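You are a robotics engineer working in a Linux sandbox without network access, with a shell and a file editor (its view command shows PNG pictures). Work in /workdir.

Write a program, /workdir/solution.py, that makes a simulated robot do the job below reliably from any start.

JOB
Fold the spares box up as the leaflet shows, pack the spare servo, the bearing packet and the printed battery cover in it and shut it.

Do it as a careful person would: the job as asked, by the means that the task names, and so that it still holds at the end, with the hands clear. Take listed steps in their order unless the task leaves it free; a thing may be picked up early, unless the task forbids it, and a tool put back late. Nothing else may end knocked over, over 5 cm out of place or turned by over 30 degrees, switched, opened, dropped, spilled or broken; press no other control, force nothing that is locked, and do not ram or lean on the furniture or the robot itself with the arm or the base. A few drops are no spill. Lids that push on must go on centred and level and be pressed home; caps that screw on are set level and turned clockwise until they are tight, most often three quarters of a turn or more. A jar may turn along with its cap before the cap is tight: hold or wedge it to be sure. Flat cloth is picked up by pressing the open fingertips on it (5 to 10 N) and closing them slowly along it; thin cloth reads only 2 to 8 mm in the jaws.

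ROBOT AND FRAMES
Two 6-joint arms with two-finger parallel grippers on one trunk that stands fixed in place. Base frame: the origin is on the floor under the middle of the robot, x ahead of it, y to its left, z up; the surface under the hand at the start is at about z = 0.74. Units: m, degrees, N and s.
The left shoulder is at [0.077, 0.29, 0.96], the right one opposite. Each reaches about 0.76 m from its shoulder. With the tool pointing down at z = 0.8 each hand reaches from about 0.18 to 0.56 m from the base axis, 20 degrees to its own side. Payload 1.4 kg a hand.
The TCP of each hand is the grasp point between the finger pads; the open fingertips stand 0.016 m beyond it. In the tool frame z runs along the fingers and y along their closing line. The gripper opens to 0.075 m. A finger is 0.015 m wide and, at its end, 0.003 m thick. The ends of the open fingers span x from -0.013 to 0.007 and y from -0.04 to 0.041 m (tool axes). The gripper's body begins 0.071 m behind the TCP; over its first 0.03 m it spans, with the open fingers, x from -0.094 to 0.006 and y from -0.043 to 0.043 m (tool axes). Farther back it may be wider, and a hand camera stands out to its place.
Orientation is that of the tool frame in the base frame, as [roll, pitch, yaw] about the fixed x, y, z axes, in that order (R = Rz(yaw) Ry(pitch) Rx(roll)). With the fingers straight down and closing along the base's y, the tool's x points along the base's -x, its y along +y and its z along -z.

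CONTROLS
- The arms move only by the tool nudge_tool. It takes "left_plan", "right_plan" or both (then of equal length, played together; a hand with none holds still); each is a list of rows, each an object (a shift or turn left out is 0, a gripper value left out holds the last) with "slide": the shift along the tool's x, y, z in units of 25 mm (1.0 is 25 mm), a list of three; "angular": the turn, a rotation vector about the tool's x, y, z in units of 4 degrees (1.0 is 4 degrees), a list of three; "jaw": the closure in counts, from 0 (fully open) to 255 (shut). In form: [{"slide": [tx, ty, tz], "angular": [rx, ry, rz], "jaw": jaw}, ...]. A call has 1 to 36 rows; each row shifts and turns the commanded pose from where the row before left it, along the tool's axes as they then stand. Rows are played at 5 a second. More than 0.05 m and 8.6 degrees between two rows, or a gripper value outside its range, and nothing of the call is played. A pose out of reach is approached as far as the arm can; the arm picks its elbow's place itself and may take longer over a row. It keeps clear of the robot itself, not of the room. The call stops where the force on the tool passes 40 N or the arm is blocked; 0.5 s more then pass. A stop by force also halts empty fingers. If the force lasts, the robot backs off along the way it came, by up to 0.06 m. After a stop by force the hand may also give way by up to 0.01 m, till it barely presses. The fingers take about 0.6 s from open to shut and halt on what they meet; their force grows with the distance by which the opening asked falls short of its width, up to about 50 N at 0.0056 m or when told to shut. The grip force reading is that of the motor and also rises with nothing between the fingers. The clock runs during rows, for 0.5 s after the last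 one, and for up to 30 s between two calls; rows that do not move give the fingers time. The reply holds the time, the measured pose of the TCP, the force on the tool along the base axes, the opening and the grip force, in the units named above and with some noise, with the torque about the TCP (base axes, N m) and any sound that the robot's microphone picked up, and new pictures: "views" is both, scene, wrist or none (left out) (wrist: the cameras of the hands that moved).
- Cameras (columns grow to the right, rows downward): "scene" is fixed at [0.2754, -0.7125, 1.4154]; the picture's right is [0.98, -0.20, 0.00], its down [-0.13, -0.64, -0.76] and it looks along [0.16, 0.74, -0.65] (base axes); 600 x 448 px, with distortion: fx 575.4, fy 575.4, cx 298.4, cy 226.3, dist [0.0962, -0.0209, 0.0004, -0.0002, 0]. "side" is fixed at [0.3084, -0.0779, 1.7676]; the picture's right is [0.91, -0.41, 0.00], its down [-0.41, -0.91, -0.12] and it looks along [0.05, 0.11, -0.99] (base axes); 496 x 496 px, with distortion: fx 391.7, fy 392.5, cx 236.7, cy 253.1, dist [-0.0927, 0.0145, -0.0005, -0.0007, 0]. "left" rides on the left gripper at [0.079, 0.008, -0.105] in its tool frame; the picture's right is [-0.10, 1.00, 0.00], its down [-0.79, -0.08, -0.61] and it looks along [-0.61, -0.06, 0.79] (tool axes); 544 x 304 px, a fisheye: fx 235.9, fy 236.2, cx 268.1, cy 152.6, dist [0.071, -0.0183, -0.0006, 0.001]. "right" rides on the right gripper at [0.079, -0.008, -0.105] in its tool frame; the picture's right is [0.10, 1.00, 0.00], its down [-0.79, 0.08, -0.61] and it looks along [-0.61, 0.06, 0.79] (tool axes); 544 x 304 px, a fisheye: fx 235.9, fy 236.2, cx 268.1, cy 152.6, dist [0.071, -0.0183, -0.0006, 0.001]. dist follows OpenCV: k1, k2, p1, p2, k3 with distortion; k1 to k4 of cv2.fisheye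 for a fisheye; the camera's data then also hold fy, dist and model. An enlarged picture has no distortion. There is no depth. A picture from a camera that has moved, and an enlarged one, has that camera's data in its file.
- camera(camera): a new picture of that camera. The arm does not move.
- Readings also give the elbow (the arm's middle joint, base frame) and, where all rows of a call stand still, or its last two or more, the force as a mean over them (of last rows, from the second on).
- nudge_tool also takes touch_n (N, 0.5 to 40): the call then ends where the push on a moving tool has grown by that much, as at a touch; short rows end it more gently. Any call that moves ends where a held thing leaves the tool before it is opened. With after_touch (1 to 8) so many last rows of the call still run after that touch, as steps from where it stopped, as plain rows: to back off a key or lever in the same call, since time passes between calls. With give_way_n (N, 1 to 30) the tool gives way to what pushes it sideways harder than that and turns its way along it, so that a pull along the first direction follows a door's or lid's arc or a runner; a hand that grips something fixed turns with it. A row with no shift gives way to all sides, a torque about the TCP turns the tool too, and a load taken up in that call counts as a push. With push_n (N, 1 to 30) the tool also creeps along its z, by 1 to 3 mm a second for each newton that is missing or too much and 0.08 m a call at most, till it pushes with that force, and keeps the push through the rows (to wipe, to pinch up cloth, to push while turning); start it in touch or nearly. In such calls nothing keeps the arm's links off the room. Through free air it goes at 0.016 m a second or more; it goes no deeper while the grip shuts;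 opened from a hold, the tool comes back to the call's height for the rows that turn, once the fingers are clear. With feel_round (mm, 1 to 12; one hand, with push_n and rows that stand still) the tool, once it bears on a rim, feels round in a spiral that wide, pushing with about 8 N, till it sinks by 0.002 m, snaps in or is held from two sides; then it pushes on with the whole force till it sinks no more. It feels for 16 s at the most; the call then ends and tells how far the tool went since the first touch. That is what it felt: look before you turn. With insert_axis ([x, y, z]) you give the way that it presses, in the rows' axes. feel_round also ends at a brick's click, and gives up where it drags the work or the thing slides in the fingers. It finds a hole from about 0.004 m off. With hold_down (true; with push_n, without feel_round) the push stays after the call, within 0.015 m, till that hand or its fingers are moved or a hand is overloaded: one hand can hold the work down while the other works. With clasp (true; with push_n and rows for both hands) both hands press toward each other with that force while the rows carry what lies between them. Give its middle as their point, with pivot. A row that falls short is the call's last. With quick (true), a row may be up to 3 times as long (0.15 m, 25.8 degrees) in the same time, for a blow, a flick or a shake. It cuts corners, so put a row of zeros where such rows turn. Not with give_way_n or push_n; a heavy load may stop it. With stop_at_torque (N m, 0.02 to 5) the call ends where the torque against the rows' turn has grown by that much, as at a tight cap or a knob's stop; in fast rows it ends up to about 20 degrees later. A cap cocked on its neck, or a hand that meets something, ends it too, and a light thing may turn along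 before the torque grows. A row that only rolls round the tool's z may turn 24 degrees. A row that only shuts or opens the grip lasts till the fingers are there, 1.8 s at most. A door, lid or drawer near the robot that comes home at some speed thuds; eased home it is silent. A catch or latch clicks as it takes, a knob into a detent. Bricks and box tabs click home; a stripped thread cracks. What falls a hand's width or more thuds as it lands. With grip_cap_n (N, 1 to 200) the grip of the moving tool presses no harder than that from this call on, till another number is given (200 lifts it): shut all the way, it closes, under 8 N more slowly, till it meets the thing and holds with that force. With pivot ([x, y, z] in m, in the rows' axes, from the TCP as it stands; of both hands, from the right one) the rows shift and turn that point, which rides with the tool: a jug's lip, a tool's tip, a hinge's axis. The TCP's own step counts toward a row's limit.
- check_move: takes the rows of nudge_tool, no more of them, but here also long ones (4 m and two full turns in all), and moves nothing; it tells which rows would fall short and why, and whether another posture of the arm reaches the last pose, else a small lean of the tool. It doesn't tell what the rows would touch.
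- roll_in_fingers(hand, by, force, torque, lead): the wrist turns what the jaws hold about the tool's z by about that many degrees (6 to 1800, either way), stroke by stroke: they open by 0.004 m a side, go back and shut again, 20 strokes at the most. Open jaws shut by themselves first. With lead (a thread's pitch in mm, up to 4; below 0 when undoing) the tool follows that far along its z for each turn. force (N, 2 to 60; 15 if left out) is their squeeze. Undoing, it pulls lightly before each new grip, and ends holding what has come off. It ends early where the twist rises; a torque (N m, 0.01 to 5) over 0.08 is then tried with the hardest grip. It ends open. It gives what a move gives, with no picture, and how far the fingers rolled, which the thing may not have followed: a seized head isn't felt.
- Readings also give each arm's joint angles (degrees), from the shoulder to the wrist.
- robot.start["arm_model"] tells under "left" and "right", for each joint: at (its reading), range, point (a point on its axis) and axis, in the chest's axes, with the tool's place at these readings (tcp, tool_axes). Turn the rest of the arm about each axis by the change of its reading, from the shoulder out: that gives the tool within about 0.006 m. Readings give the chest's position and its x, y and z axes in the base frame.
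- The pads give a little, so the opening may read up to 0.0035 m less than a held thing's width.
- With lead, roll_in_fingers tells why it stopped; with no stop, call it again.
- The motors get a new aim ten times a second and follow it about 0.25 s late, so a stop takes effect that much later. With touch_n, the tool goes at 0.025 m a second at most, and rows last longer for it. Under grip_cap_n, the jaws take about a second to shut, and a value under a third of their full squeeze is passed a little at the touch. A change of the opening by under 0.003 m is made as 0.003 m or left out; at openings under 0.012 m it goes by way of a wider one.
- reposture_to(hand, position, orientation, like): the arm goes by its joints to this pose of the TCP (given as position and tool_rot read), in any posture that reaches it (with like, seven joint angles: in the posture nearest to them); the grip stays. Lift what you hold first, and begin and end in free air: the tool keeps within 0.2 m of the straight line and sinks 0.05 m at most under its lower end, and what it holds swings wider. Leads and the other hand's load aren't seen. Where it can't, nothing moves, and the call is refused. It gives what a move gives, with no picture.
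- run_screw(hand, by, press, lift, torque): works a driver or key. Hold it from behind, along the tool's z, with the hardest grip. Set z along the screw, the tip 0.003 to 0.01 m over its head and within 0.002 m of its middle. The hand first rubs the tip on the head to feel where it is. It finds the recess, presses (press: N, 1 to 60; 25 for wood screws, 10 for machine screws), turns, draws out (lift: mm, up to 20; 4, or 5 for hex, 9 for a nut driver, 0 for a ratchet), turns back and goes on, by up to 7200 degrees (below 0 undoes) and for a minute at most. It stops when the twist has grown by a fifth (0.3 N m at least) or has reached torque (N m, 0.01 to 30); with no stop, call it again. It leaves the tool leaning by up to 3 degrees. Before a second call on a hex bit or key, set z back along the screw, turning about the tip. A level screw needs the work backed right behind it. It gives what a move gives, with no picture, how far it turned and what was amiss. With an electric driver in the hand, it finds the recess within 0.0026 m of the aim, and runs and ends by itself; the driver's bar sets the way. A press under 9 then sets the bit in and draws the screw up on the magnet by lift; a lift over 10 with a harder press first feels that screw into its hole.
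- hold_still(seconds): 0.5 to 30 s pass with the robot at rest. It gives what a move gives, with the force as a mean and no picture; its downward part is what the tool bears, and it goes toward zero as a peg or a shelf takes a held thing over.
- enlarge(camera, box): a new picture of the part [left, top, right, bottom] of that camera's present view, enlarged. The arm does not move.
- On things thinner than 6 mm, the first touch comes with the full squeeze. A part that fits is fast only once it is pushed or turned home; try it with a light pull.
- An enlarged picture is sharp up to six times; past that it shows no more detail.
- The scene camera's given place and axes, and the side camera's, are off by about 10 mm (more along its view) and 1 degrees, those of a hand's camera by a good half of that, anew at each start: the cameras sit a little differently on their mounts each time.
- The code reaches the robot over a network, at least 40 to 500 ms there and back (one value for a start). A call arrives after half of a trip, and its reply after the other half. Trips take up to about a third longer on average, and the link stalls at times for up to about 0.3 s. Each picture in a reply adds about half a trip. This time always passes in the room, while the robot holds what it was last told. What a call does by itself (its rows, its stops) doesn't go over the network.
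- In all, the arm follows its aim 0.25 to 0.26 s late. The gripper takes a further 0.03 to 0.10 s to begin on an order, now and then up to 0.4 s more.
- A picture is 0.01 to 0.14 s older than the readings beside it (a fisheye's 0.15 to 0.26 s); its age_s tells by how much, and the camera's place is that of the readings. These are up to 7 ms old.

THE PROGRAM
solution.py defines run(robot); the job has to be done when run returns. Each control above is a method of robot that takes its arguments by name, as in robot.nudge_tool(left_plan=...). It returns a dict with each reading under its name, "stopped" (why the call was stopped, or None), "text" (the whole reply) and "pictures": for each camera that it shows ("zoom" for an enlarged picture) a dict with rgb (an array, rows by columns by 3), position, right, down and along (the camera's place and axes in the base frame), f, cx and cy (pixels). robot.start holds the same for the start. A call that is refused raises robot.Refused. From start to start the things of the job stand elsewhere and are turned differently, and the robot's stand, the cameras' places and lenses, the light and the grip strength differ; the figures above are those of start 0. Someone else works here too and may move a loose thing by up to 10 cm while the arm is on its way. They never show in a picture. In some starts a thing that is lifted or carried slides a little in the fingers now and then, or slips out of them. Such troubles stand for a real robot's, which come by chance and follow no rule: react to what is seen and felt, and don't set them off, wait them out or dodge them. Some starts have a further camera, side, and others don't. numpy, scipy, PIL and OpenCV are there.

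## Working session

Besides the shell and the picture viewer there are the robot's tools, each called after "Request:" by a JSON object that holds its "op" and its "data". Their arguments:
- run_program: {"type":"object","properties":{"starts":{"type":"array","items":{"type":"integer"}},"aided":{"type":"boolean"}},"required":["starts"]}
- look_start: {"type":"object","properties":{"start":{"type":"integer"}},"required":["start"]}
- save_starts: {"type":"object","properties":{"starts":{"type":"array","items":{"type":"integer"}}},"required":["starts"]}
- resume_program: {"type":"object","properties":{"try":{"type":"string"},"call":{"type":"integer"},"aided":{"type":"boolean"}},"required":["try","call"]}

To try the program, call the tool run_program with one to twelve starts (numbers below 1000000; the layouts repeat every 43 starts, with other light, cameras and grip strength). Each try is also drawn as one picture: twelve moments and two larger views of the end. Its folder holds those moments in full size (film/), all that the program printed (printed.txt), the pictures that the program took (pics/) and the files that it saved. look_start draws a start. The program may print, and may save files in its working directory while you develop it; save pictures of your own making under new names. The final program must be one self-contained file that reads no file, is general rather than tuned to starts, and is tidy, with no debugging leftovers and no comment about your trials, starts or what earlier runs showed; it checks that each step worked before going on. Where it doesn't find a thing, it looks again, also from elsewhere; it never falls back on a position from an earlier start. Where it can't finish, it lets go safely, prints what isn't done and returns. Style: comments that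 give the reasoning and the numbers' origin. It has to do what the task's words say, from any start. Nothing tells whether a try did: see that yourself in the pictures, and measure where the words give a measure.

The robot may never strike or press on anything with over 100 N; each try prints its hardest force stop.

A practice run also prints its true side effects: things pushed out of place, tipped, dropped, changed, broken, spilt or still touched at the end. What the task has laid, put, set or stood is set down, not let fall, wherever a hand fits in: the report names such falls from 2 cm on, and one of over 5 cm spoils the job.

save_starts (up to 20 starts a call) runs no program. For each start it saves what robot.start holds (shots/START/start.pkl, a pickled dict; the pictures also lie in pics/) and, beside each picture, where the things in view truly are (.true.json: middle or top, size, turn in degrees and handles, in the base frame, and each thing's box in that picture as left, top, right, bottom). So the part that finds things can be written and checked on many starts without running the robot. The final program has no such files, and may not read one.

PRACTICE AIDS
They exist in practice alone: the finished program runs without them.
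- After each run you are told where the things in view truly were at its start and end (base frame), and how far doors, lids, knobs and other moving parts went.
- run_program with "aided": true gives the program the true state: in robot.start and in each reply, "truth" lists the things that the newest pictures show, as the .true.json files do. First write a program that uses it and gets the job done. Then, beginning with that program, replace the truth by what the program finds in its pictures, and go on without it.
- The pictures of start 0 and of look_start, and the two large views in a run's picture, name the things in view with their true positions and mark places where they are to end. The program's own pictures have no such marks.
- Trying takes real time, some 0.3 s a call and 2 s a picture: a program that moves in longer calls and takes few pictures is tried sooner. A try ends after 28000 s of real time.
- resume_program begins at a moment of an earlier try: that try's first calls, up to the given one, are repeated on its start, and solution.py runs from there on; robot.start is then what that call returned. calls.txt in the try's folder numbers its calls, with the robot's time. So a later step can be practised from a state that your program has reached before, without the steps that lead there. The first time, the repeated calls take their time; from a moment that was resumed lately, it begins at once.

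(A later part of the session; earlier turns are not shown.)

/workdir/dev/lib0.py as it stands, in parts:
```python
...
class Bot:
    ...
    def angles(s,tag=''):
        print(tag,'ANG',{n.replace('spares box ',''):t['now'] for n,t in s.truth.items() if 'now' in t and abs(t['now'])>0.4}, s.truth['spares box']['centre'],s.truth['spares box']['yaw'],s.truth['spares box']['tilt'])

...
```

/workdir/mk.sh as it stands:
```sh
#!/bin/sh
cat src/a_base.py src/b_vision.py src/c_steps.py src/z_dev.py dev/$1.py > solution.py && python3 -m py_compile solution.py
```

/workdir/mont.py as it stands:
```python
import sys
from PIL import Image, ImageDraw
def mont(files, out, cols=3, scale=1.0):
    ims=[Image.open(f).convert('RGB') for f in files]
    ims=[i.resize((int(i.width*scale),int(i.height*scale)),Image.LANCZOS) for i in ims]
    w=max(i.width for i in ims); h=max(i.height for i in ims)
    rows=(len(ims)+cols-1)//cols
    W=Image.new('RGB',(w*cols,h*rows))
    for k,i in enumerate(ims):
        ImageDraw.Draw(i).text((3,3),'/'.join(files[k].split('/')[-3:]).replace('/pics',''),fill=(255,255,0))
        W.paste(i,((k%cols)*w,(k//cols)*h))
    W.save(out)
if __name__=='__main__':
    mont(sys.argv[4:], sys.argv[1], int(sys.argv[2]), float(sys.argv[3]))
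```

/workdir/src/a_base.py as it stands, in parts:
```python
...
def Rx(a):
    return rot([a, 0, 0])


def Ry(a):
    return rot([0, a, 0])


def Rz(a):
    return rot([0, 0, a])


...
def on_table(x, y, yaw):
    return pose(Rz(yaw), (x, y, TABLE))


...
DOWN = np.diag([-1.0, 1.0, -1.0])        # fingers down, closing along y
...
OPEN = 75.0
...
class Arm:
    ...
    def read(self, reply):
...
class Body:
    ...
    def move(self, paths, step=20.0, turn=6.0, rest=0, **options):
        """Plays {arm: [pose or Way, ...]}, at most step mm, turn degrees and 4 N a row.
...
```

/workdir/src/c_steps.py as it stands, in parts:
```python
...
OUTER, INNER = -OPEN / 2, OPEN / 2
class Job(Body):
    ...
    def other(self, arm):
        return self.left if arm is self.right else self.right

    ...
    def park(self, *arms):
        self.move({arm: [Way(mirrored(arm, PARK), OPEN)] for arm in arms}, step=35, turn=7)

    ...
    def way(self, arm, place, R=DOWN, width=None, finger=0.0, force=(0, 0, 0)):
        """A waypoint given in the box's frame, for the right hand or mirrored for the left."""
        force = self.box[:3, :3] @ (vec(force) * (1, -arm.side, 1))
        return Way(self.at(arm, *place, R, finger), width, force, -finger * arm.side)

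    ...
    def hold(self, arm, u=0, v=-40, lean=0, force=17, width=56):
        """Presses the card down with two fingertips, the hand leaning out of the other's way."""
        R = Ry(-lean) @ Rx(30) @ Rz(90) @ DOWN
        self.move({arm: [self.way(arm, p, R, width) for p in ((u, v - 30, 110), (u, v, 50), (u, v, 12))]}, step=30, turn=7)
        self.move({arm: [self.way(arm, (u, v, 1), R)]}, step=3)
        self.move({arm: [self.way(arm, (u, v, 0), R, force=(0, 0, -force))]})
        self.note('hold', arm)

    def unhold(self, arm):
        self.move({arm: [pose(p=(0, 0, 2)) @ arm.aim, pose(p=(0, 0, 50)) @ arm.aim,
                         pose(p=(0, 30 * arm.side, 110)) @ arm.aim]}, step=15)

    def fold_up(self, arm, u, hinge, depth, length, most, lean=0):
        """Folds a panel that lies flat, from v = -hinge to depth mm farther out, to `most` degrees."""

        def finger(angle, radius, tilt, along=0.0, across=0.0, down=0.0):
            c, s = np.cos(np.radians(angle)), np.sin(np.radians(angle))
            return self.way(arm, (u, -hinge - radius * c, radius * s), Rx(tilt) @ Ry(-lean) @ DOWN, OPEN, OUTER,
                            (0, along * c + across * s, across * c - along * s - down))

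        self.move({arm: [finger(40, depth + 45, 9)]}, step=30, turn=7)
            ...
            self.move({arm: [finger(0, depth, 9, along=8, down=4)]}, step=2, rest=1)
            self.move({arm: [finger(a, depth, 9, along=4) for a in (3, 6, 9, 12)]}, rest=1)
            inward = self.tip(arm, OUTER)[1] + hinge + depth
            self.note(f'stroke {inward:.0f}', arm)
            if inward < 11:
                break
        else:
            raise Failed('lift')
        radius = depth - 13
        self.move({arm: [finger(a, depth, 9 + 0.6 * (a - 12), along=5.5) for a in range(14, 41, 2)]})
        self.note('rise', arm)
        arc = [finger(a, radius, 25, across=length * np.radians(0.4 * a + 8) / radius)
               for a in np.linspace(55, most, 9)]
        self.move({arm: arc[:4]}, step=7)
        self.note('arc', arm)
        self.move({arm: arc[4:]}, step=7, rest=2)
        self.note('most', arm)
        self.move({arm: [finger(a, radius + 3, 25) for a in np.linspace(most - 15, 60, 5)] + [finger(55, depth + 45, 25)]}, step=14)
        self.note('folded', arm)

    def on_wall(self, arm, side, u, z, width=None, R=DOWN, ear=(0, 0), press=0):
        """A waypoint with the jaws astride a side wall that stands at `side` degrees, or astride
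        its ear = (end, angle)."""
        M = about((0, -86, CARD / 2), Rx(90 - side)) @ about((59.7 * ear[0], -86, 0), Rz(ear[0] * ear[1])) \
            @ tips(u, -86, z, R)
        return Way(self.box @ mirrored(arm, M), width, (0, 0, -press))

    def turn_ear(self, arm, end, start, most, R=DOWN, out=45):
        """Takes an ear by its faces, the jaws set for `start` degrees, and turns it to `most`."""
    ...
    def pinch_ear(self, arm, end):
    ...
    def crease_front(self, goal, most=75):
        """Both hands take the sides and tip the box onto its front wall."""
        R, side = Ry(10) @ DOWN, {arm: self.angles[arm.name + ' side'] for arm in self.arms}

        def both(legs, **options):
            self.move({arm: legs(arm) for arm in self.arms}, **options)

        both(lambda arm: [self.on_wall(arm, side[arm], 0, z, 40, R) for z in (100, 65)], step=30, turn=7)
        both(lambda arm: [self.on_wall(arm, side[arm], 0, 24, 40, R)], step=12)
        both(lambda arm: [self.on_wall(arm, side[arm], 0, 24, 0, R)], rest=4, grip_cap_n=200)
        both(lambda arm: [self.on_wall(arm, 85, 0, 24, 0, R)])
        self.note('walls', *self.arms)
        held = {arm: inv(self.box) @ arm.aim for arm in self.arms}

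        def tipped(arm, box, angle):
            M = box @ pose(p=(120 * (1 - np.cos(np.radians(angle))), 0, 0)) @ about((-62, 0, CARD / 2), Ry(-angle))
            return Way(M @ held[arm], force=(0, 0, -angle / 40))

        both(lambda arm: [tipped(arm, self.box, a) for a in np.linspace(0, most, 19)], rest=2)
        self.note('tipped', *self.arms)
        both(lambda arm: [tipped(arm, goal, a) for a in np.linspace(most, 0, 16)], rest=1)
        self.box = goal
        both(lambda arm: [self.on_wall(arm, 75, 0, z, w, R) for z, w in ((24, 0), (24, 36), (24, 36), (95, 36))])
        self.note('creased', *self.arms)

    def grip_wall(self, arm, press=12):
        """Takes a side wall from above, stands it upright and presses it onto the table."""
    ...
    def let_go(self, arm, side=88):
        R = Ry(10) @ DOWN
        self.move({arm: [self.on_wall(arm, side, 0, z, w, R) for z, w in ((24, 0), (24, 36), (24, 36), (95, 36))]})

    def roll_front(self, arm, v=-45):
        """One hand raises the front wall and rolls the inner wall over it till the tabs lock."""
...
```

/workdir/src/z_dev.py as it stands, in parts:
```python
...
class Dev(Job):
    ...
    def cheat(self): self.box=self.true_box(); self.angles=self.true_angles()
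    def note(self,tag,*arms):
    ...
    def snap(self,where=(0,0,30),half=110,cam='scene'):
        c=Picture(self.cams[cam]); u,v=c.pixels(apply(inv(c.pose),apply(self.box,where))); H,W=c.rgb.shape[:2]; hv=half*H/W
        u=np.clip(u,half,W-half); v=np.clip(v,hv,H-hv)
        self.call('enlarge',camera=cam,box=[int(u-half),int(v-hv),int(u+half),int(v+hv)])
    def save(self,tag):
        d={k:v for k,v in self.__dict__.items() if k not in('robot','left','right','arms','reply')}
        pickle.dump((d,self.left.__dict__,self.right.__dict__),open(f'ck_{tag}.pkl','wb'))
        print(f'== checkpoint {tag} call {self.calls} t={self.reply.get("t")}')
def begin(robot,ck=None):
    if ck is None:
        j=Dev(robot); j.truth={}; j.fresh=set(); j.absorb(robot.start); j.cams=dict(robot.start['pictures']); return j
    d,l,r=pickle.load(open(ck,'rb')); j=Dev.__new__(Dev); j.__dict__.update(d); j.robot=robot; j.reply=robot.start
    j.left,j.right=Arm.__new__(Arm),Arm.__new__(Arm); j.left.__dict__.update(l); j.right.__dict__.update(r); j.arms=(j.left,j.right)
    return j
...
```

Request:
{"op": "resume_program", "data": {"try": "030_start6", "call": 141, "aided": true}}

```text
start 6: the program ran to its end; ended at 411 s after 22 calls; force stops 0; side effects: none; picture: runs/032_start6/film.png
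truly, at the start (base frame, m): spares box middle [0.373, 0.037, 0.741], turned -91.0 degrees; spare servo middle [0.334, 0.242, 0.75], turned -49.0 degrees; spares box inside top [0.374, 0.037, 0.742], turned -91.0 degrees; bearing packet middle [0.511, 0.222, 0.749], turned 95.0 degrees; printed battery cover middle [0.392, -0.167, 0.749], turned 151.0 degrees; spares box right front ear middle [0.281, -0.074, 0.741], turned to -0.0 degrees (shut 90.0, open 0.0); spares box left side middle [0.375, 0.15, 0.741], turned to -0.0 degrees (shut 90.0, open 0.0); spares box left front ear middle [0.286, 0.152, 0.741], turned to -0.0 degrees (shut 90.0, open 0.0); spares box right side middle [0.37, -0.076, 0.741], turned to -0.0 degrees (shut 90.0, open 0.0); spares box front wall middle [0.284, 0.039, 0.741], turned to -0.0 degrees (shut 90.0, open 0.0); spares box wall top middle [0.254, 0.04, 0.741], turned to -0.0 degrees (shut 90.0, open 0.0); spares box inner wall middle [0.225, 0.04, 0.741], turned to -0.0 degrees (shut 90.0, open 0.0); spares box left back ear middle [0.464, 0.148, 0.741], turned to 0.0 degrees (shut 90.0, open 0.0); white tray middle [0.465, 0.405, 0.758], turned -90.0 degrees; spares box right back ear middle [0.459, -0.077, 0.741], turned to 0.0 degrees (shut 90.0, open 0.0); orange plug middle [0.345, -0.262, 0.746], turned -90.0 degrees
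truly, at the end (base frame, m): spares box middle [0.389, 0.008, 0.741], turned -89.0 degrees; spare servo middle [0.334, 0.242, 0.75], turned -49.0 degrees; spares box inside top [0.39, 0.008, 0.742], turned -89.0 degrees; bearing packet middle [0.511, 0.222, 0.749], turned 95.0 degrees; printed battery cover middle [0.456, -0.169, 0.749], turned 150.0 degrees; orange plug middle [0.345, -0.262, 0.746], turned -90.0 degrees; yellow plug middle [0.3, -0.382, 0.746], turned -90.0 degrees; red plug middle [0.435, -0.262, 0.746], turned -90.0 degrees; blue plug middle [0.39, -0.382, 0.746], turned -90.0 degrees; spares box left side middle [0.388, 0.102, 0.767], turned to 73.3 degrees (shut 90.0, open 0.0); spares box right side middle [0.39, -0.086, 0.767], turned to 72.9 degrees (shut 90.0, open 0.0); spares box left front ear middle [0.327, 0.073, 0.775], turned to 87.2 degrees (shut 90.0, open 0.0); spares box right front ear middle [0.328, -0.059, 0.775], turned to 86.2 degrees (shut 90.0, open 0.0); white tray middle [0.465, 0.405, 0.758], turned -90.0 degrees; spares box left back ear middle [0.45, 0.075, 0.775], turned to 86.6 degrees (shut 90.0, open 0.0); spares box right back ear middle [0.454, -0.058, 0.775], turned to 82.0 degrees (shut 90.0, open 0.0)
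truly, parts that move: spares box right front ear turns from 90 (shut) to 0 (open) degrees: -0 at the start, -0 to 114.3 on the way, 86.2 at the end; spares box left side turns from 90 (shut) to 0 (open) degrees: -0 at the start, -0 to 91.6 on the way, 73.3 at the end; spares box left front ear turns from 90 (shut) to 0 (open) degrees: -0 at the start, -0 to 103.6 on the way, 87.2 at the end; spares box right side turns from 90 (shut) to 0 (open) degrees: -0 at the start, -0 to 91.6 on the way, 72.9 at the end; spares box front wall turns from 90 (shut) to 0 (open) degrees: -0 at the start, -0 to 90.8 on the way, 51.8 at the end; spares box wall top turns from 90 (shut) to 0 (open) degrees: -0 at the start, -0 to 81.1 on the way, 29.7 at the end; spares box inner wall turns from 90 (shut) to 0 (open) degrees: -0 at the start, -0 to 126.6 on the way, 70.1 at the end; spares box left back ear turns from 90 (shut) to 0 (open) degrees: 0 at the start, 0 to 86.6 on the way, 86.6 at the end
```

```bash
cd /workdir && ./lg; d=$(ls -d runs/* | tail -1); python3 mont.py /tmp/a.png 2 0.8 $(ls $d/pics/*zoom.png | tail -4)
```

```text
# runs/032_start6
145 wall       fr=35 Lbe=87 Lfe=89 Lw?=1 Ls=91 Rbe=82 Rfe=86 Rw?=1 Rs=73 top=1 | dbox[0. 2. 0.] z0 t0 | L[-1.5 83.8 23.3] lag[ 1. -1.  1.  0. -0.  0.] w1 g52 F[-0.  1. 13.]
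146 before     fr=35 Lbe=87 Lfe=89 Lw=1 Ls=91 Rbe=82 Rfe=86 Rw?=1 Rs=73 top=1 | dbox[0. 0. 0.] z0 t0 | R[-169.6  -43.5   50. ] lag[ 2. -1.  4.  0. -0.  0.] w0 g40 F[0. 1. 1.]
147 raised     fr=84 in=5 Lbe=87 Lfe=90 Lw=1 Ls=92 Rbe=82 Rfe=87 Rw?=1 Rs=73 top=5 | dbox[0. 0. 0.] z0 t0 | R[-69.5 -43.4 100.7] lag[ 1. -2.  2. -0. -0.  0.] w7 g0 F[-2. -1.  0.]
148 roll 30    fr=90 in=13 Lbe=87 Lfe=90 Lw=1 Ls=92 Rbe=82 Rfe=95 Rw?=1 Rs=73 top=14 | dbox[0. 0. 0.] z0 t0 | R[-56.5 -44.1  95.5] lag[ 0. -1.  1.  0. -0.  0.] w31 g0 F[-4. -2.  1.]
149 roll 60    fr=90 in=14 Lbe=87 Lfe=90 Lw=1 Ls=92 Rbe=82 Rfe=105 Rw?=1 Rs=74 top=45 | dbox[0. 0. 0.] z0 t0 | R[-46.  -44.3  79.3] lag[-1. -1.  1.  0.  0.  0.] w50 g0 F[-4. -2.  3.]
151 roll 90    fr=90 in=16 Lbe=87 Lfe=90 Lw=1 Ls=91 Rbe=82 Rfe=114 Rw?=1 Rs=87 top=73 | dbox[0. 0. 0.] z0 t0 | R[-41.3 -43.8  56.5] lag[-2. -1.  3.  0.  0.  0.] w58 g0 F[-1. -1.  4.]
152 roll 120   fr=90 in=20 Lbe=87 Lfe=90 Lw=1 Ls=91 Rbe=82 Rfe=111 Rw?=1 Rs=92 top=81 | dbox[0. 0. 0.] z0 t0 | R[-38.6 -43.3  48. ] lag[-5. -2. -9.  0.  1.  0.] w46 g8 F[-5. -4. 11.]
154 roll 150   fr=91 in=93 Lbe=87 Lfe=104 Lw=1 Ls=91 Rbe=82 Rfe=104 Rw?=1 Rs=92 top=26 | dbox[0. 0. 0.] z0 t0 | R[-47.3 -41.1  43.4] lag[ -3.  -4. -20.  -1.   0.   0.] w30 g13 F[-1. -3. 20.]
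155 near       fr=91 in=120 Lbe=87 Lfe=99 Lw=1 Ls=92 Rbe=82 Rfe=99 Rw?=1 Rs=92 top=6 | dbox[0. 0. 0.] z0 t0 | R[-50.3 -40.8  42.9] lag[ -6.  -4. -24.  -1.   1.  -0.] w23 g32 F[-3. -4. 23.]
156 shut       fr=91 in=127 Lbe=87 Lfe=97 Lw=1 Ls=92 Rbe=82 Rfe=97 Rw?=1 Rs=92 top=5 | dbox[0. 0. 0.] z0 t0 | R[-52.6 -40.7  43.6] lag[ -7.  -4. -25.  -1.   2.  -0.] w18 g31 F[-4. -4. 18.]
158 open       fr=85 in=95 Lbe=87 Lfe=94 Lw=1 Ls=92 Rbe=82 Rfe=89 Rw?=1 Rs=88 top=32 | dbox[0. 0. 0.] z0 t0 | R[-52.7 -40.7  45.6] lag[ -7.  -4. -27.  -1.   2.  -0.] w30 g1 F[ 1. -0.  1.]
163 end        fr?=52 in?=70 Lbe=87 Lfe=87 Lw?=1 Ls=73 Rbe=82 Rfe=86 Rw?=1 Rs=73 top?=30 | dbox[-1.   1.  -0.3] z0 t0
== checkpoint front call 163 t=None
```

View /tmp/a.png

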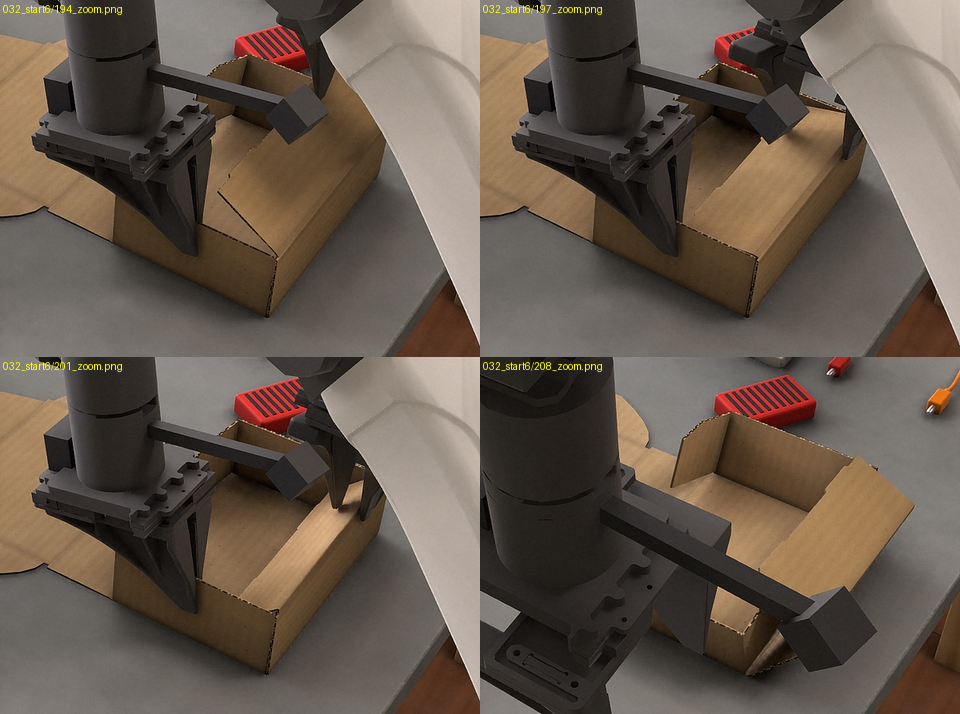

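```bash
cd /workdir
cat > dev/x8.py <<'EOF'
def experiment(robot):
    j=begin(robot,'/workdir/runs/021_start6/ck_drag.pkl'); L,R=j.arms
    j.cheat(); j.hold(L); j.cheat(); j.fold_up(R,0,86,54,120,152)
    def finger(angle, radius, tilt, across=0.0,w=20):
        c, s = np.cos(np.radians(angle)), np.sin(np.radians(angle))
        return j.way(R, (0, -86 - radius * c, radius * s), Rx(tilt) @ DOWN, w, -w/2, (0, across * s, across * c))
    for most,f in ((160,6),(168,10),(172,16)):
        j.move({R:[finger(50,70,25),finger(50,44,25)]})
        j.move({R:[finger(a,44,25,3) for a in (70,90,110,130)]+[finger(most-10,44,20,f*0.8),finger(most,44,15,f)]},step=6,rest=3)
        j.note(f'most {most} {f}',R); j.snap()
        j.move({R:[finger(a,46,25) for a in (140,120,100,80,60)]+[finger(55,95,25)]},step=12,rest=2)
        j.note('rest',R)
EOF
./mk.sh x8
```

```text
(no output)
```

Request:
{"op": "resume_program", "data": {"try": "021_start6", "call": 24, "aided": true}}

```text
start 6: the program ran to its end; ended at 130 s after 28 calls; force stops 0; side effects: spares box is still touched; picture: runs/033_start6/film.png
truly, at the start (base frame, m): spares box middle [0.373, 0.037, 0.741], turned -91.0 degrees; spare servo middle [0.334, 0.242, 0.75], turned -49.0 degrees; spares box inside top [0.374, 0.037, 0.742], turned -91.0 degrees; bearing packet middle [0.511, 0.222, 0.749], turned 95.0 degrees; printed battery cover middle [0.392, -0.167, 0.749], turned 151.0 degrees; spares box right front ear middle [0.281, -0.074, 0.741], turned to -0.0 degrees (shut 90.0, open 0.0); spares box left side middle [0.375, 0.15, 0.741], turned to -0.0 degrees (shut 90.0, open 0.0); spares box left front ear middle [0.286, 0.152, 0.741], turned to -0.0 degrees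 (shut 90.0, open 0.0); spares box right side middle [0.37, -0.076, 0.741], turned to -0.0 degrees (shut 90.0, open 0.0); spares box front wall middle [0.284, 0.039, 0.741], turned to -0.0 degrees (shut 90.0, open 0.0); spares box wall top middle [0.254, 0.04, 0.741], turned to -0.0 degrees (shut 90.0, open 0.0); spares box inner wall middle [0.225, 0.04, 0.741], turned to -0.0 degrees (shut 90.0, open 0.0); spares box left back ear middle [0.464, 0.148, 0.741], turned to 0.0 degrees (shut 90.0, open 0.0); white tray middle [0.465, 0.405, 0.758], turned -90.0 degrees; spares box right back ear middle [0.459, -0.077, 0.741], turned to 0.0 degrees (shut 90.0, open 0.0); orange plug middle [0.345, -0.262, 0.746], turned -90.0 degrees
truly, at the end (base frame, m): spares box middle [0.378, 0.015, 0.741], turned -90.0 degrees; spare servo middle [0.334, 0.242, 0.75], turned -49.0 degrees; spares box inside top [0.379, 0.015, 0.742], turned -90.0 degrees; bearing packet middle [0.511, 0.222, 0.749], turned 95.0 degrees; printed battery cover middle [0.456, -0.169, 0.749], turned 150.0 degrees; spares box left side middle [0.378, 0.128, 0.741], turned to 0.1 degrees (shut 90.0, open 0.0); spares box right side middle [0.378, -0.073, 0.768], turned to 85.1 degrees (shut 90.0, open 0.0); spares box front wall middle [0.289, 0.016, 0.741], turned to 0.0 degrees (shut 90.0, open 0.0); spares box back wall middle [0.467, 0.015, 0.741], turned to 0.1 degrees (shut 90.0, open 0.0); spares box left front ear middle [0.289, 0.128, 0.741], turned to 0.0 degrees (shut 90.0, open 0.0); spares box right front ear middle [0.296, -0.092, 0.766], turned to -41.2 degrees (shut 90.0, open 0.0); spares box left back ear middle [0.467, 0.128, 0.741], turned to 0.1 degrees (shut 90.0, open 0.0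); spares box right back ear middle [0.459, -0.093, 0.766], turned to -42.6 degrees (shut 90.0, open 0.0); spares box wall top middle [0.259, 0.016, 0.741], turned to -0.0 degrees (shut 90.0, open 0.0); spares box inner wall middle [0.23, 0.016, 0.741], turned to -0.0 degrees (shut 90.0, open 0.0); orange plug middle [0.345, -0.262, 0.746], turned -90.0 degrees
truly, parts that move: spares box right front ear turns from 90 (shut) to 0 (open) degrees: -0 at the start, -79.4 to -0 on the way, -41.2 at the end; spares box left side turns from 90 (shut) to 0 (open) degrees: -0 at the start, -0 to 0.1 on the way, 0.1 at the end; spares box left front ear turns from 90 (shut) to 0 (open) degrees: -0 at the start, -0 to -0 on the way, 0 at the end; spares box right side turns from 90 (shut) to 0 (open) degrees: -0 at the start, -0 to 165 on the way, 85.1 at the end; spares box front wall turns from 90 (shut) to 0 (open) degrees: -0 at the start, -0 to -0 on the way, 0 at the end; spares box wall top turns from 90 (shut) to 0 (open) degrees: -0 at the start, -0 to -0 on the way, -0 at the end; spares box inner wall turns from 90 (shut) to 0 (open) degrees: -0 at the start, -0 to -0 on the way, -0 at the end; spares box left back ear turns from 90 (shut) to 0 (open) degrees: 0 at the start, 0 to 0.1 on the way, 0.1 at the end
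```

```bash
cd /workdir && ./lg; d=$(ls -d runs/* | tail -1); python3 mont.py /tmp/a.png 3 0.6 $(ls $d/pics/*zoom.png | tail -3)
```

```text
# runs/033_start6
 27 hold        | dbox[0. 0. 0.] z0 t0 | L[-3.6 42.6  1.7] lag[ 4. -3. -2. -0. -1. -0.] w55 g0 F[-1.  1. 21.]
 32 stroke 17  Rs=1 | dbox[0. 0. 0.] z0 t0 | R[  3.5 -85.8  20.5] lag[ -4. -16.  -3.  -3.   1.  -1.] w75 g0 F[-0. -0. -2.]
 36 stroke 4   Rs=8 | dbox[ 1. -0.  0.] z0 t0 | R[ -2.9 -99.1  13.7] lag[ 2. -3.  3. -1. -1.  0.] w75 g0 F[-1. -3. -2.]
 37 rise       Rs=31 | dbox[ 1. -0.  0.] z0 t0 | R[ -3.6 -94.9  43. ] lag[ 3.  1.  8.  1. -0. -0.] w75 g0 F[ 3. -3. -1.]
 38 arc        Rs=87 | dbox[ 1. -0.  0.] z0 t0 | R[ -2.7 -51.7  55.9] lag[ 2.  1.  1.  0. -0. -0.] w75 g0 F[-4. -4. -0.]
 39 most       Rbe=-3 Rfe=-3 Rs=139 | dbox[ 1. -0.  0.] z0 t0 | R[  1.  -25.4  35.2] lag[-2. 10. -0.  1. -1.  2.] w74 g0 F[-2. -7.  5.]
 40 folded     Rbe=-1 Rfe=-1 Rs=73 | dbox[ 1. -0.  0.] z0 t0 | R[  -2.4 -110.6   95.7] lag[ 1.  2.  1.  0. -0.  0.] w75 g0 F[-0.  0. -0.]
 42 most 160 6 Rbe=-26 Rfe=-26 Rs=149 | dbox[ 1. -0.  0.] z0 t0 | R[  0.  -33.1  26.1] lag[-1. -2. -8. -1. -0.  0.] w20 g0 F[-1. -3.  7.]
 44 rest       Rbe=-10 Rfe=-10 Rs=76 | dbox[ 1. -0.  0.] z0 t0 | R[  -1.6 -133.4   81.6] lag[ 1.  2.  0.  0. -0.  0.] w20 g0 F[ 0.  1. -1.]
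 46 most 168 10 Rbe=-72 Rfe=-72 Rs=163 | dbox[ 1. -0.  0.] z0 t0 | R[ -1.1 -31.2  15.1] lag[ 0. -2. -3. -1. -0.  0.] w20 g0 F[ 0. -2. 10.]
 48 rest       Rbe=-36 Rfe=-35 Rs=84 | dbox[ 1. -0.  0.] z0 t0 | R[  -3.8 -133.    81.8] lag[ 3.  2.  0. -0. -1.  0.] w20 g0 F[-0.  0. -2.]
 50 most 172 16 Rbe=-82 Rfe=-79 Rs=165 | dbox[ 1. -0.  0.] z0 t0 | R[ -2.2 -34.2  11. ] lag[ 1.  1. -2. -0. -1. -0.] w20 g0 F[-2. -4. 16.]
 52 rest       Rbe=-43 Rfe=-41 Rs=85 | dbox[ 1. -0.  0.] z0 t0 | R[  -1.6 -131.7   80. ] lag[ 1.  0.  2. -0. -1.  0.] w20 g0 F[-0.  0. -2.]
```

```bash
cd /workdir
python3 - <<'EOF'
s=open('src/c_steps.py').read()
old=s[s.index("        arc = [finger(a, radius, 25, across"):s.index("        self.note('folded', arm)")]
new='''        radius = depth - 10
        arc = [finger(a, radius, np.interp(a, (130, 170), (25, 15)), width=20,
                      across=1.1 * length / radius + extra * np.clip((a - 130) / 25, 0, 1))
               for a in np.linspace(55, most, 12)]
        self.move({arm: arc}, step=7, rest=3)
        self.note('most', arm)
        self.move({arm: [finger(a, radius + 2, 25, width=20) for a in np.linspace(most - 20, 65, 5)]
                   + [finger(60, depth + 45, 25)]}, step=14)
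'''
s=s.replace(old,new)
s=s.replace("def fold_up(self, arm, u, hinge, depth, length, most, lean=0):","def fold_up(self, arm, u, hinge, depth, length, most, lean=0, extra=0):")
s=s.replace("def finger(angle, radius, tilt, along=0.0, across=0.0, down=0.0):","def finger(angle, radius, tilt, along=0.0, across=0.0, down=0.0, width=OPEN):")
s=s.replace("Rx(tilt) @ Ry(-lean) @ DOWN, OPEN, OUTER,","Rx(tilt) @ Ry(-lean) @ DOWN, width, -width / 2,")
s=s.replace("        radius = depth - 13\n","")
open('src/c_steps.py','w').write(s)
EOF
cat > dev/x8.py <<'EOF'
def experiment(robot):
    j=begin(robot,'/workdir/runs/021_start6/ck_drag.pkl'); L,R=j.arms
    j.cheat(); j.hold(L); j.cheat(); j.fold_up(R,0,86,54,120,168,extra=7); j.park(R); j.unhold(L); j.park(L)
    j.cheat(); j.hold(R); j.cheat(); j.fold_up(L,0,86,54,120,161,extra=5); j.park(L); j.unhold(R); j.park(R); j.save('sides')
    for arm in (L,R):
        o=j.other(arm); j.cheat(); j.hold(o,-88,width=30,force=22)
        j.cheat(); j.turn_ear(arm,1,j.angles[arm.name+' back ear'],120,out=30)
        j.cheat(); j.pinch_ear(arm,1)
        j.park(arm); j.unhold(o); j.park(o)
    j.save('back')
    for arm in (R,L):
        o=j.other(arm); j.cheat(); j.hold(o,112,width=30,force=22)
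        j.cheat(); j.turn_ear(arm,-1,j.angles[arm.name+' front ear'],60)
        j.cheat(); j.turn_ear(arm,-1,55,167,Rz(180)@DOWN,42)
        j.park(arm); j.unhold(o); j.park(o)
    j.snap(); j.note('end'); j.save('ears')
EOF
./mk.sh x8
```

```text
(no output)
```

Request:
{"op": "resume_program", "data": {"try": "021_start6", "call": 24, "aided": true}}

```text
start 6: the program ran to its end; ended at 354 s after 105 calls; force stops 0; side effects: none; picture: runs/034_start6/film.png
truly, at the start (base frame, m): spares box middle [0.373, 0.037, 0.741], turned -91.0 degrees; spare servo middle [0.334, 0.242, 0.75], turned -49.0 degrees; spares box inside top [0.374, 0.037, 0.742], turned -91.0 degrees; bearing packet middle [0.511, 0.222, 0.749], turned 95.0 degrees; printed battery cover middle [0.392, -0.167, 0.749], turned 151.0 degrees; spares box right front ear middle [0.281, -0.074, 0.741], turned to -0.0 degrees (shut 90.0, open 0.0); spares box left side middle [0.375, 0.15, 0.741], turned to -0.0 degrees (shut 90.0, open 0.0); spares box left front ear middle [0.286, 0.152, 0.741], turned to -0.0 degrees (shut 90.0, open 0.0); spares box right side middle [0.37, -0.076, 0.741], turned to -0.0 degrees (shut 90.0, open 0.0); spares box front wall middle [0.284, 0.039, 0.741], turned to -0.0 degrees (shut 90.0, open 0.0); spares box wall top middle [0.254, 0.04, 0.741], turned to -0.0 degrees (shut 90.0, open 0.0); spares box inner wall middle [0.225, 0.04, 0.741], turned to -0.0 degrees (shut 90.0, open 0.0); spares box left back ear middle [0.464, 0.148, 0.741], turned to 0.0 degrees (shut 90.0, open 0.0); white tray middle [0.465, 0.405, 0.758], turned -90.0 degrees; spares box right back ear middle [0.459, -0.077, 0.741], turned to 0.0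 degrees (shut 90.0, open 0.0); orange plug middle [0.345, -0.262, 0.746], turned -90.0 degrees
truly, at the end (base frame, m): spares box middle [0.377, 0.015, 0.741], turned -91.0 degrees; spare servo middle [0.334, 0.242, 0.75], turned -49.0 degrees; spares box inside top [0.379, 0.015, 0.742], turned -91.0 degrees; bearing packet middle [0.511, 0.222, 0.749], turned 95.0 degrees; printed battery cover middle [0.456, -0.169, 0.749], turned 150.0 degrees; orange plug middle [0.345, -0.262, 0.746], turned -90.0 degrees; yellow plug middle [0.3, -0.382, 0.746], turned -90.0 degrees; red plug middle [0.435, -0.262, 0.746], turned -90.0 degrees; blue plug middle [0.39, -0.382, 0.746], turned -90.0 degrees; spares box left side middle [0.379, 0.106, 0.768], turned to 79.3 degrees (shut 90.0, open 0.0); spares box left front ear middle [0.317, 0.078, 0.773], turned to 86.9 degrees (shut 90.0, open 0.0); spares box right side middle [0.376, -0.076, 0.768], turned to 78.8 degrees (shut 90.0, open 0.0); spares box right front ear middle [0.315, -0.046, 0.773], turned to 86.9 degrees (shut 90.0, open 0.0); white tray middle [0.465, 0.405, 0.758], turned -90.0 degrees; spares box left back ear middle [0.438, 0.077, 0.773], turned to 91.1 degrees (shut 90.0, open 0.0); spares box right back ear middle [0.435, -0.049, 0.773], turned to 91.3 degrees (shut 90.0, open 0.0)
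truly, parts that move: spares box right front ear turns from 90 (shut) to 0 (open) degrees: -0 at the start, -64.8 to 163.6 on the way, 86.9 at the end; spares box left side turns from 90 (shut) to 0 (open) degrees: -0 at the start, -0 to 151.3 on the way, 79.3 at the end; spares box left front ear turns from 90 (shut) to 0 (open) degrees: -0 at the start, -30 to 162.1 on the way, 86.9 at the end; spares box right side turns from 90 (shut) to 0 (open) degrees: -0 at the start, -0 to 160.9 on the way, 78.8 at the end; spares box front wall turns from 90 (shut) to 0 (open) degrees: -0 at the start, -0.1 to 0.5 on the way, 0.2 at the end; spares box wall top turns from 90 (shut) to 0 (open) degrees: -0 at the start, -0 to 0.9 on the way, 0.8 at the end; spares box inner wall turns from 90 (shut) to 0 (open) degrees: -0 at the start, -0 to -0 on the way, -0 at the end; spares box left back ear turns from 90 (shut) to 0 (open) degrees: 0 at the start, -29.9 to 172.1 on the way, 91.1 at the end
```

```bash
cd /workdir && ./lg 170
```

```text
# runs/034_start6
 27 hold        | dbox[0. 0. 0.] z0 t0 | L[-4.4 43.3  1.3] lag[ 4. -3. -1. -1. -1. -0.] w55 g0 F[-3.  1. 21.]
 32 stroke 18  Rs=1 | dbox[0. 0. 0.] z0 t0 | R[  3.7 -85.1  20.2] lag[ -4. -17.  -3.  -3.   1.  -0.] w75 g0 F[ 0.  0. -2.]
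 36 stroke 4   Rs=9 | dbox[0. 0. 0.] z0 t0 | R[ -0.1 -98.9  14.5] lag[ 0. -3.  3. -1. -0.  0.] w75 g0 F[ 1. -3. -2.]
 37 rise       Rs=33 | dbox[ 1. -0.  0.] z0 t0 | R[ -1.7 -94.3  44.4] lag[ 1.  1.  7.  1.  0. -0.] w75 g1 F[ 1. -2. -1.]
 38 most       Rbe=-65 Rfe=-65 Rs=161 | dbox[ 1. -0.  0.] z0 t0 | R[ -0.8 -31.8  16.5] lag[-0. -2. -5. -1. -0. -0.] w20 g0 F[-2. -1.  9.]
 39 folded     Rbe=-36 Rfe=-34 Rs=84 | dbox[ 1. -0.  0.] z0 t0 | R[  -2.3 -102.   101.4] lag[ 1.  0.  0.  0.  0. -0.] w75 g0 F[ 2.  1. -2.]
 45 hold       Rbe=-36 Rfe=-34 Rs=84 | dbox[0. 1. 0.] z0 t0 | R[ -5.9 -42.6   0.5] lag[ 6.  1. -0.  1. -1. -0.] w56 g0 F[-2. -1. 21.]
 50 stroke 17  Ls=1 Rbe=-36 Rfe=-34 Rs=84 | dbox[-0. -1.  0.] z0 t0 | L[ 3.9 87.6 21. ] lag[-4. 15. -4.  3.  1.  0.] w75 g0 F[ 0.  0. -1.]
 54 stroke 5   Ls=10 Rbe=-36 Rfe=-34 Rs=84 | dbox[-0. -1.  0.] z0 t0 | L[ 0.5 98.9 15.4] lag[-0.  4.  2.  1. -0. -0.] w75 g0 F[ 3.  3. -2.]
 55 rise       Ls=33 Rbe=-36 Rfe=-34 Rs=84 | dbox[-0. -1.  0.] z0 t0 | L[-0.2 94.3 44.3] lag[ 0.  0.  7. -0.  0.  0.] w75 g0 F[ 2.  2. -1.]
 56 most       Lbe=-30 Lfe=-30 Ls=151 Rbe=-36 Rfe=-34 Rs=84 | dbox[-0. -1.  0.] z0 t0 | L[ 1.  35.4 23.7] lag[-1.  0. -6.  0. -0.  0.] w20 g0 F[-2.  3.  9.]
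 57 folded     Lbe=-12 Lfe=-12 Ls=80 Rbe=-36 Rfe=-34 Rs=84 | dbox[-0. -1.  0.] z0 t0 | L[ -0.2 102.8 102.2] lag[ 0. -0. -1.  0.  0.  0.] w75 g0 F[ 0.  0. -1.]
== checkpoint sides call 60 t=152.0
 63 hold       Lbe=-12 Lfe=-12 Ls=80 Rbe=-36 Rfe=-34 Rs=84 | dbox[0. 0. 0.] z0 t0 | R[-98.2 -46.5  -0.7] lag[10.  6.  1.  1. -2.  0.] w30 g0 F[-1.  0. 26.]
 66 gripped    Lbe=-12 Lfe=-12 Ls=80 Rbe?=-36 Rfe=-34 Rs=84 top=1 | dbox[0. 1. 0.] z0 t0 | L[88.4 93.3 20.7] lag[ 1.  2.  2.  0. -0.  0.] w1 g52 F[ 1. -0.  1.]
 67 turned     Lbe=120 Lfe=-12 Ls=83 Rbe?=-36 Rfe=-34 Rs=84 top=1 | dbox[0. 1. 0.] z0 t0 | L[45.9 61.3 27.1] lag[-1.  1. -0. -0.  0. -0.] w1 g52 F[ 1. -1. -0.]
 69 ear        Lbe=62 Lfe=-12 Ls=80 Rbe?=-36 Rfe=-34 Rs=85 top=1 | dbox[0. 1. 0.] z0 t0 | L[74.1 74.9 88.3] lag[-0. -1.  0. -0. -0. -0.] w24 g0 F[ 0. -1. -2.]
 71 ear c      bk=-1 Lbe=156 Lfe=-12 Ls=77 Rbe=-36 Rfe=-34 Rs=85 top=1 | dbox[0. 0. 0.] z0 t0 | L[ 7.8 85.6 24.6] lag[14. -5.  1. -1. -3. -0.] w43 g0 F[ 2. -1. -1.]
 72 ear d      Lbe=172 Lfe=-12 Ls=88 Rbe=-36 Rfe=-34 Rs=84 top=1 | dbox[0. 0. 0.] z0 t0 | L[17.4 84.  25.3] lag[ 1.  5.  1.  1.  0. -1.] w8 g29 F[ 2. -2.  1.]
 73 ear        Lbe=91 Lfe=-12 Ls=76 Rbe?=-36 Rfe=-34 Rs=84 top=1 | dbox[0. 0. 0.] z0 t0 | L[73.4 80.  94. ] lag[ 1. -0.  1.  0. -0.  0.] w46 g0 F[ 0. -1. -1.]
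 79 hold       Lbe=91 Lfe=-12 Ls=76 Rbe?=-36 Rfe=-34 Rs=84 top=1 | dbox[0. 0. 0.] z0 t0 | L[-96.9  45.7  -1.8] lag[ 9. -6.  2. -1. -2. -0.] w30 g0 F[-1.  1. 29.]
 82 gripped    Lbe=91 Lfe=-12 Ls=76 Rbe=-35 Rfe?=-34 Rs=84 top=1 | dbox[-0.  -1.  -0.3] z0 t0 | R[  83.5 -102.4   19.2] lag[ 1. -2.  3. -0. -0. -0.] w1 g52 F[ 1. -0.  1.]
 83 turned     Lbe=91 Lfe=-12 Ls=78 Rbe=121 Rfe=-33 Rs=83 top=1 | dbox[-0.  -1.  -0.8] z0 t0 | R[ 46.5 -61.3  25.9] lag[-1. -0.  1.  0.  1. -0.] w1 g52 F[ 3.  2. -0.]
 85 ear        Lbe=91 Lfe=-12 Ls=78 Rbe=61 Rfe=-32 Rs=85 top=1 | dbox[-0.  -1.  -0.8] z0 t0 | R[ 73.8 -66.   84.8] lag[ 1. -0.  2.  0. -0. -0.] w24 g0 F[ 1.  0. -2.]
 87 ear c      bk=-1 Lbe=91 Lfe=-12 Ls=78 Rbe=154 Rfe=-32 Rs=85 top=1 | dbox[0. 0. 0.] z1 t1 | R[  8.3 -80.5  22.5] lag[14.  4.  3.  1. -3. -0.] w43 g0 F[ 4.  3. -1.]
 88 ear d      Lbe=91 Lfe=-12 Ls=78 Rbe=172 Rfe=-32 Rs=89 top=1 | dbox[0. 0. 0.] z0 t0 | R[ 16.2 -84.5  23.3] lag[ 2. -5.  3. -1. -0.  0.] w8 g30 F[ 1.  2. -1.]
 89 ear        Lbe=91 Lfe=-12 Ls=78 Rbe=92 Rfe=-32 Rs=84 top=1 | dbox[0. 0. 0.] z0 t0 | R[ 72.3 -75.3  91.6] lag[ 2.  1.  3.  0. -0.  0.] w45 g0 F[ 4.  3. -1.]
== checkpoint back call 92 t=247.5
 95 hold       Lbe=91 Lfe?=-12 Ls=78 Rbe=92 Rfe?=-32 Rs=84 top?=1 | dbox[0. 0. 0.] z0 t0 | L[104.4  41.4  -2.6] lag[ 8. -2.  3. -1. -1. -0.] w30 g0 F[-1.  1. 24.]
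 98 gripped    Lbe=91 Lfe?=-12 Ls=78 Rbe=92 Rfe=-32 Rs=84 top=1 | dbox[0. 0. 0.] z0 t0 | R[-101.7 -114.4   18.2] lag[ 4.  2.  3.  0. -0. -0.] w1 g52 F[-0. -0.  1.]
 99 turned     Lbe=91 Lfe?=-12 Lw=1 Ls=78 Rbe=92 Rfe=60 Rs=83 top=1 | dbox[0. 0. 0.] z0 t0 | R[-83.5 -47.1  27.6] lag[ 1. -3.  1. -1. -0. -0.] w1 g51 F[ 0. -1. -2.]
101 ear        Lbe=91 Lfe?=-12 Lw=1 Ls=78 Rbe=92 Rfe=23 Rs=80 top=1 | dbox[0. 0. 0.] z0 t0 | R[-101.   -72.9   87.8] lag[ 2. -0. -1.  0. -0.  0.] w24 g0 F[ 2.  2. -2.]
104 gripped    bk=1 Lbe=91 Lfe?=-12 Lw=1 Ls=78 Rbe=91 Rfe=55 Rs=78 top=1 | dbox[0. 0. 0.] z1 t1 | R[-82.7 -56.   30. ] lag[-1. -0. -0.  0.  0. -0.] w1 g47 F[-1. -1.  1.]
105 turned     bk=-1 Lbe=91 Lfe?=-12 Lw=1 Ls=78 lid=1 Rbe=91 Rfe=164 Rs=80 top=1 | dbox[-1.   0.  -0.3] z0 t0 | R[-16.3 -77.   22.6] lag[-1. -2.  2. -1.  0. -2.] w1 g48 F
107 ear        Lbe=91 Lfe?=-12 Lw=1 Ls=78 Rbe=91 Rfe=87 Rs=79 top=1 | dbox[-1.   0.  -0.3] z0 t0 | R[-62.2 -59.6  91. ] lag[ 2. -0.  0.  0. -0.  0.] w24 g0 F[-1.  0. -2.]
113 hold       Lbe=91 Lfe?=-12 Lw=1 Ls=78 Rbe=91 Rfe=87 Rs=79 top?=1 | dbox[ 1. -0.  0.] z0 t0 | R[104.4 -41.4  -2.9] lag[ 7.  1.  3.  1. -1. -0.] w30 g0 F[-3. -1. 24.]
116 gripped    Lbe=91 Lfe=-12 Lw?=1 Ls=77 Rbe=91 Rfe?=87 Rs=79 top=1 | dbox[0. 0. 0.] z0 t0 | L[-107.    99.    19.5] lag[ 3.  1.  2.  0. -1. -0.] w1 g52 F[2. 0. 3.]
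117 turned     Lbe?=91 Lfe=59 Lw?=1 Ls=83 Rbe=91 Rfe=87 Rs=79 top=1 | dbox[0. 0. 0.] z0 t0 | L[-84.4  48.8  27.4] lag[ 2.  1.  1.  0. -0.  0.] w1 g52 F[-0.  0. -1.]
119 ear        Lbe=91 Lfe=28 Lw?=1 Ls=80 Rbe=91 Rfe?=87 Rs=79 top=1 | dbox[0. 0. 0.] z0 t0 | L[-99.9  83.4  88.1] lag[ 1. -0. -0.  0.  0. -0.] w24 g0 F[ 0. -2. -2.]
122 gripped    Lbe=91 Lfe=55 Lw?=1 Ls=79 Rbe=91 Rfe?=87 Rw=1 Rs=79 top=1 | dbox[-1.  0.  0.] z1 t1 | L[-82.6  57.1  28.9] lag[-0. -1.  1.  0.  0.  0.] w1 g52 F[-1.  3.  1
123 turned     Lbe=91 Lfe=162 Lw?=1 Ls=82 Rbe=91 Rfe=87 Rw=1 Rs=79 top=1 | dbox[-1.  0.  0.] z0 t0 | L[-21.3  77.1  22.7] lag[ 4.  2.  2.  0. -0.  3.] w1 g52 F[ 0. -2.  3
125 ear        Lbe=91 Lfe=87 Lw?=1 Ls=79 Rbe=91 Rfe=87 Rw=1 Rs=79 top=1 | dbox[-1.  0.  0.] z0 t0 | L[-58.6  60.   91.7] lag[-2. -1. -1.  0.  0.  0.] w24 g0 F[-0. -0. -1.
129 end        Lbe=91 Lfe=87 Lw?=1 Ls=79 Rbe=91 Rfe=87 Rw?=1 Rs=79 top?=1 | dbox[-1.  0.  0.] z0 t0
== checkpoint ears call 129 t=None
```

```bash
cd /workdir
python3 - <<'EOF'
s=open('src/c_steps.py').read()
s=s.replace("both(lambda arm: [self.on_wall(arm, 85, 0, 24, 0, R)])","both(lambda arm: [self.on_wall(arm, 88, 0, 24, 0, R)])")
s=s.replace("self.on_wall(arm, 75, 0, z, w, R)","self.on_wall(arm, 88, 0, z, w, R)")
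open('src/c_steps.py','w').write(s)
EOF
cat > dev/x7.py <<'EOF'
def experiment(robot):
    j=begin(robot,'/workdir/runs/034_start6/ck_ears.pkl'); L,R=j.arms
    j.cheat(); j.crease_front(on_table(375,0,0)); j.park(R); j.note('end'); j.save('tipped')
    j.cheat(); j.grip_wall(L)
    j.cheat(); j.roll_front(R)
    j.park(R); j.let_go(L); j.park(L); j.snap(); j.note('end'); j.save('front')
EOF
./mk.sh x7
```

```text
(no output)
```

Request:
{"op": "resume_program", "data": {"try": "034_start6", "call": 129, "aided": true}}

```text
start 6: the program ran to its end; ended at 416 s after 30 calls; force stops 0; side effects: none; picture: runs/035_start6/film.png
truly, at the start (base frame, m): spares box middle [0.373, 0.037, 0.741], turned -91.0 degrees; spare servo middle [0.334, 0.242, 0.75], turned -49.0 degrees; spares box inside top [0.374, 0.037, 0.742], turned -91.0 degrees; bearing packet middle [0.511, 0.222, 0.749], turned 95.0 degrees; printed battery cover middle [0.392, -0.167, 0.749], turned 151.0 degrees; spares box right front ear middle [0.281, -0.074, 0.741], turned to -0.0 degrees (shut 90.0, open 0.0); spares box left side middle [0.375, 0.15, 0.741], turned to -0.0 degrees (shut 90.0, open 0.0); spares box left front ear middle [0.286, 0.152, 0.741], turned to -0.0 degrees (shut 90.0, open 0.0); spares box right side middle [0.37, -0.076, 0.741], turned to -0.0 degrees (shut 90.0, open 0.0); spares box front wall middle [0.284, 0.039, 0.741], turned to -0.0 degrees (shut 90.0, open 0.0); spares box wall top middle [0.254, 0.04, 0.741], turned to -0.0 degrees (shut 90.0, open 0.0); spares box inner wall middle [0.225, 0.04, 0.741], turned to -0.0 degrees (shut 90.0, open 0.0); spares box left back ear middle [0.464, 0.148, 0.741], turned to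 0.0 degrees (shut 90.0, open 0.0); white tray middle [0.465, 0.405, 0.758], turned -90.0 degrees; spares box right back ear middle [0.459, -0.077, 0.741], turned to 0.0 degrees (shut 90.0, open 0.0); orange plug middle [0.345, -0.262, 0.746], turned -90.0 degrees
truly, at the end (base frame, m): spares box middle [0.39, 0.009, 0.741], turned -89.0 degrees; spare servo middle [0.334, 0.242, 0.75], turned -49.0 degrees; spares box inside top [0.391, 0.009, 0.742], turned -89.0 degrees; bearing packet middle [0.511, 0.222, 0.749], turned 95.0 degrees; printed battery cover middle [0.456, -0.169, 0.749], turned 150.0 degrees; orange plug middle [0.345, -0.262, 0.746], turned -90.0 degrees; yellow plug middle [0.3, -0.382, 0.746], turned -90.0 degrees; red plug middle [0.435, -0.262, 0.746], turned -90.0 degrees; blue plug middle [0.39, -0.382, 0.746], turned -90.0 degrees; spares box left side middle [0.389, 0.099, 0.768], turned to 81.3 degrees (shut 90.0, open 0.0); spares box right side middle [0.392, -0.079, 0.768], turned to 85.9 degrees (shut 90.0, open 0.0); spares box left front ear middle [0.328, 0.069, 0.772], turned to 86.9 degrees (shut 90.0, open 0.0); spares box right front ear middle [0.33, -0.051, 0.77], turned to 87.3 degrees (shut 90.0, open 0.0); white tray middle [0.465, 0.405, 0.758], turned -90.0 degrees; spares box left back ear middle [0.448, 0.071, 0.772], turned to 91.0 degrees (shut 90.0, open 0.0); spares box inner wall middle [0.319, 0.008, 0.8], turned to 58.5 degrees (shut 90.0, open 0.0)
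truly, parts that move: spares box right front ear turns from 90 (shut) to 0 (open) degrees: -0 at the start, -64.8 to 163.6 on the way, 87.3 at the end; spares box left side turns from 90 (shut) to 0 (open) degrees: -0 at the start, -0 to 151.3 on the way, 81.3 at the end; spares box left front ear turns from 90 (shut) to 0 (open) degrees: -0 at the start, -30 to 162.1 on the way, 86.9 at the end; spares box right side turns from 90 (shut) to 0 (open) degrees: -0 at the start, -0 to 160.9 on the way, 85.9 at the end; spares box front wall turns from 90 (shut) to 0 (open) degrees: -0 at the start, -0.1 to 90.5 on the way, 51.3 at the end; spares box wall top turns from 90 (shut) to 0 (open) degrees: -0 at the start, -0 to 76.7 on the way, 43.2 at the end; spares box inner wall turns from 90 (shut) to 0 (open) degrees: -0 at the start, -0 to 108.4 on the way, 58.5 at the end; spares box left back ear turns from 90 (shut) to 0 (open) degrees: 0 at the start, -29.9 to 172.1 on the way, 91 at the end
```

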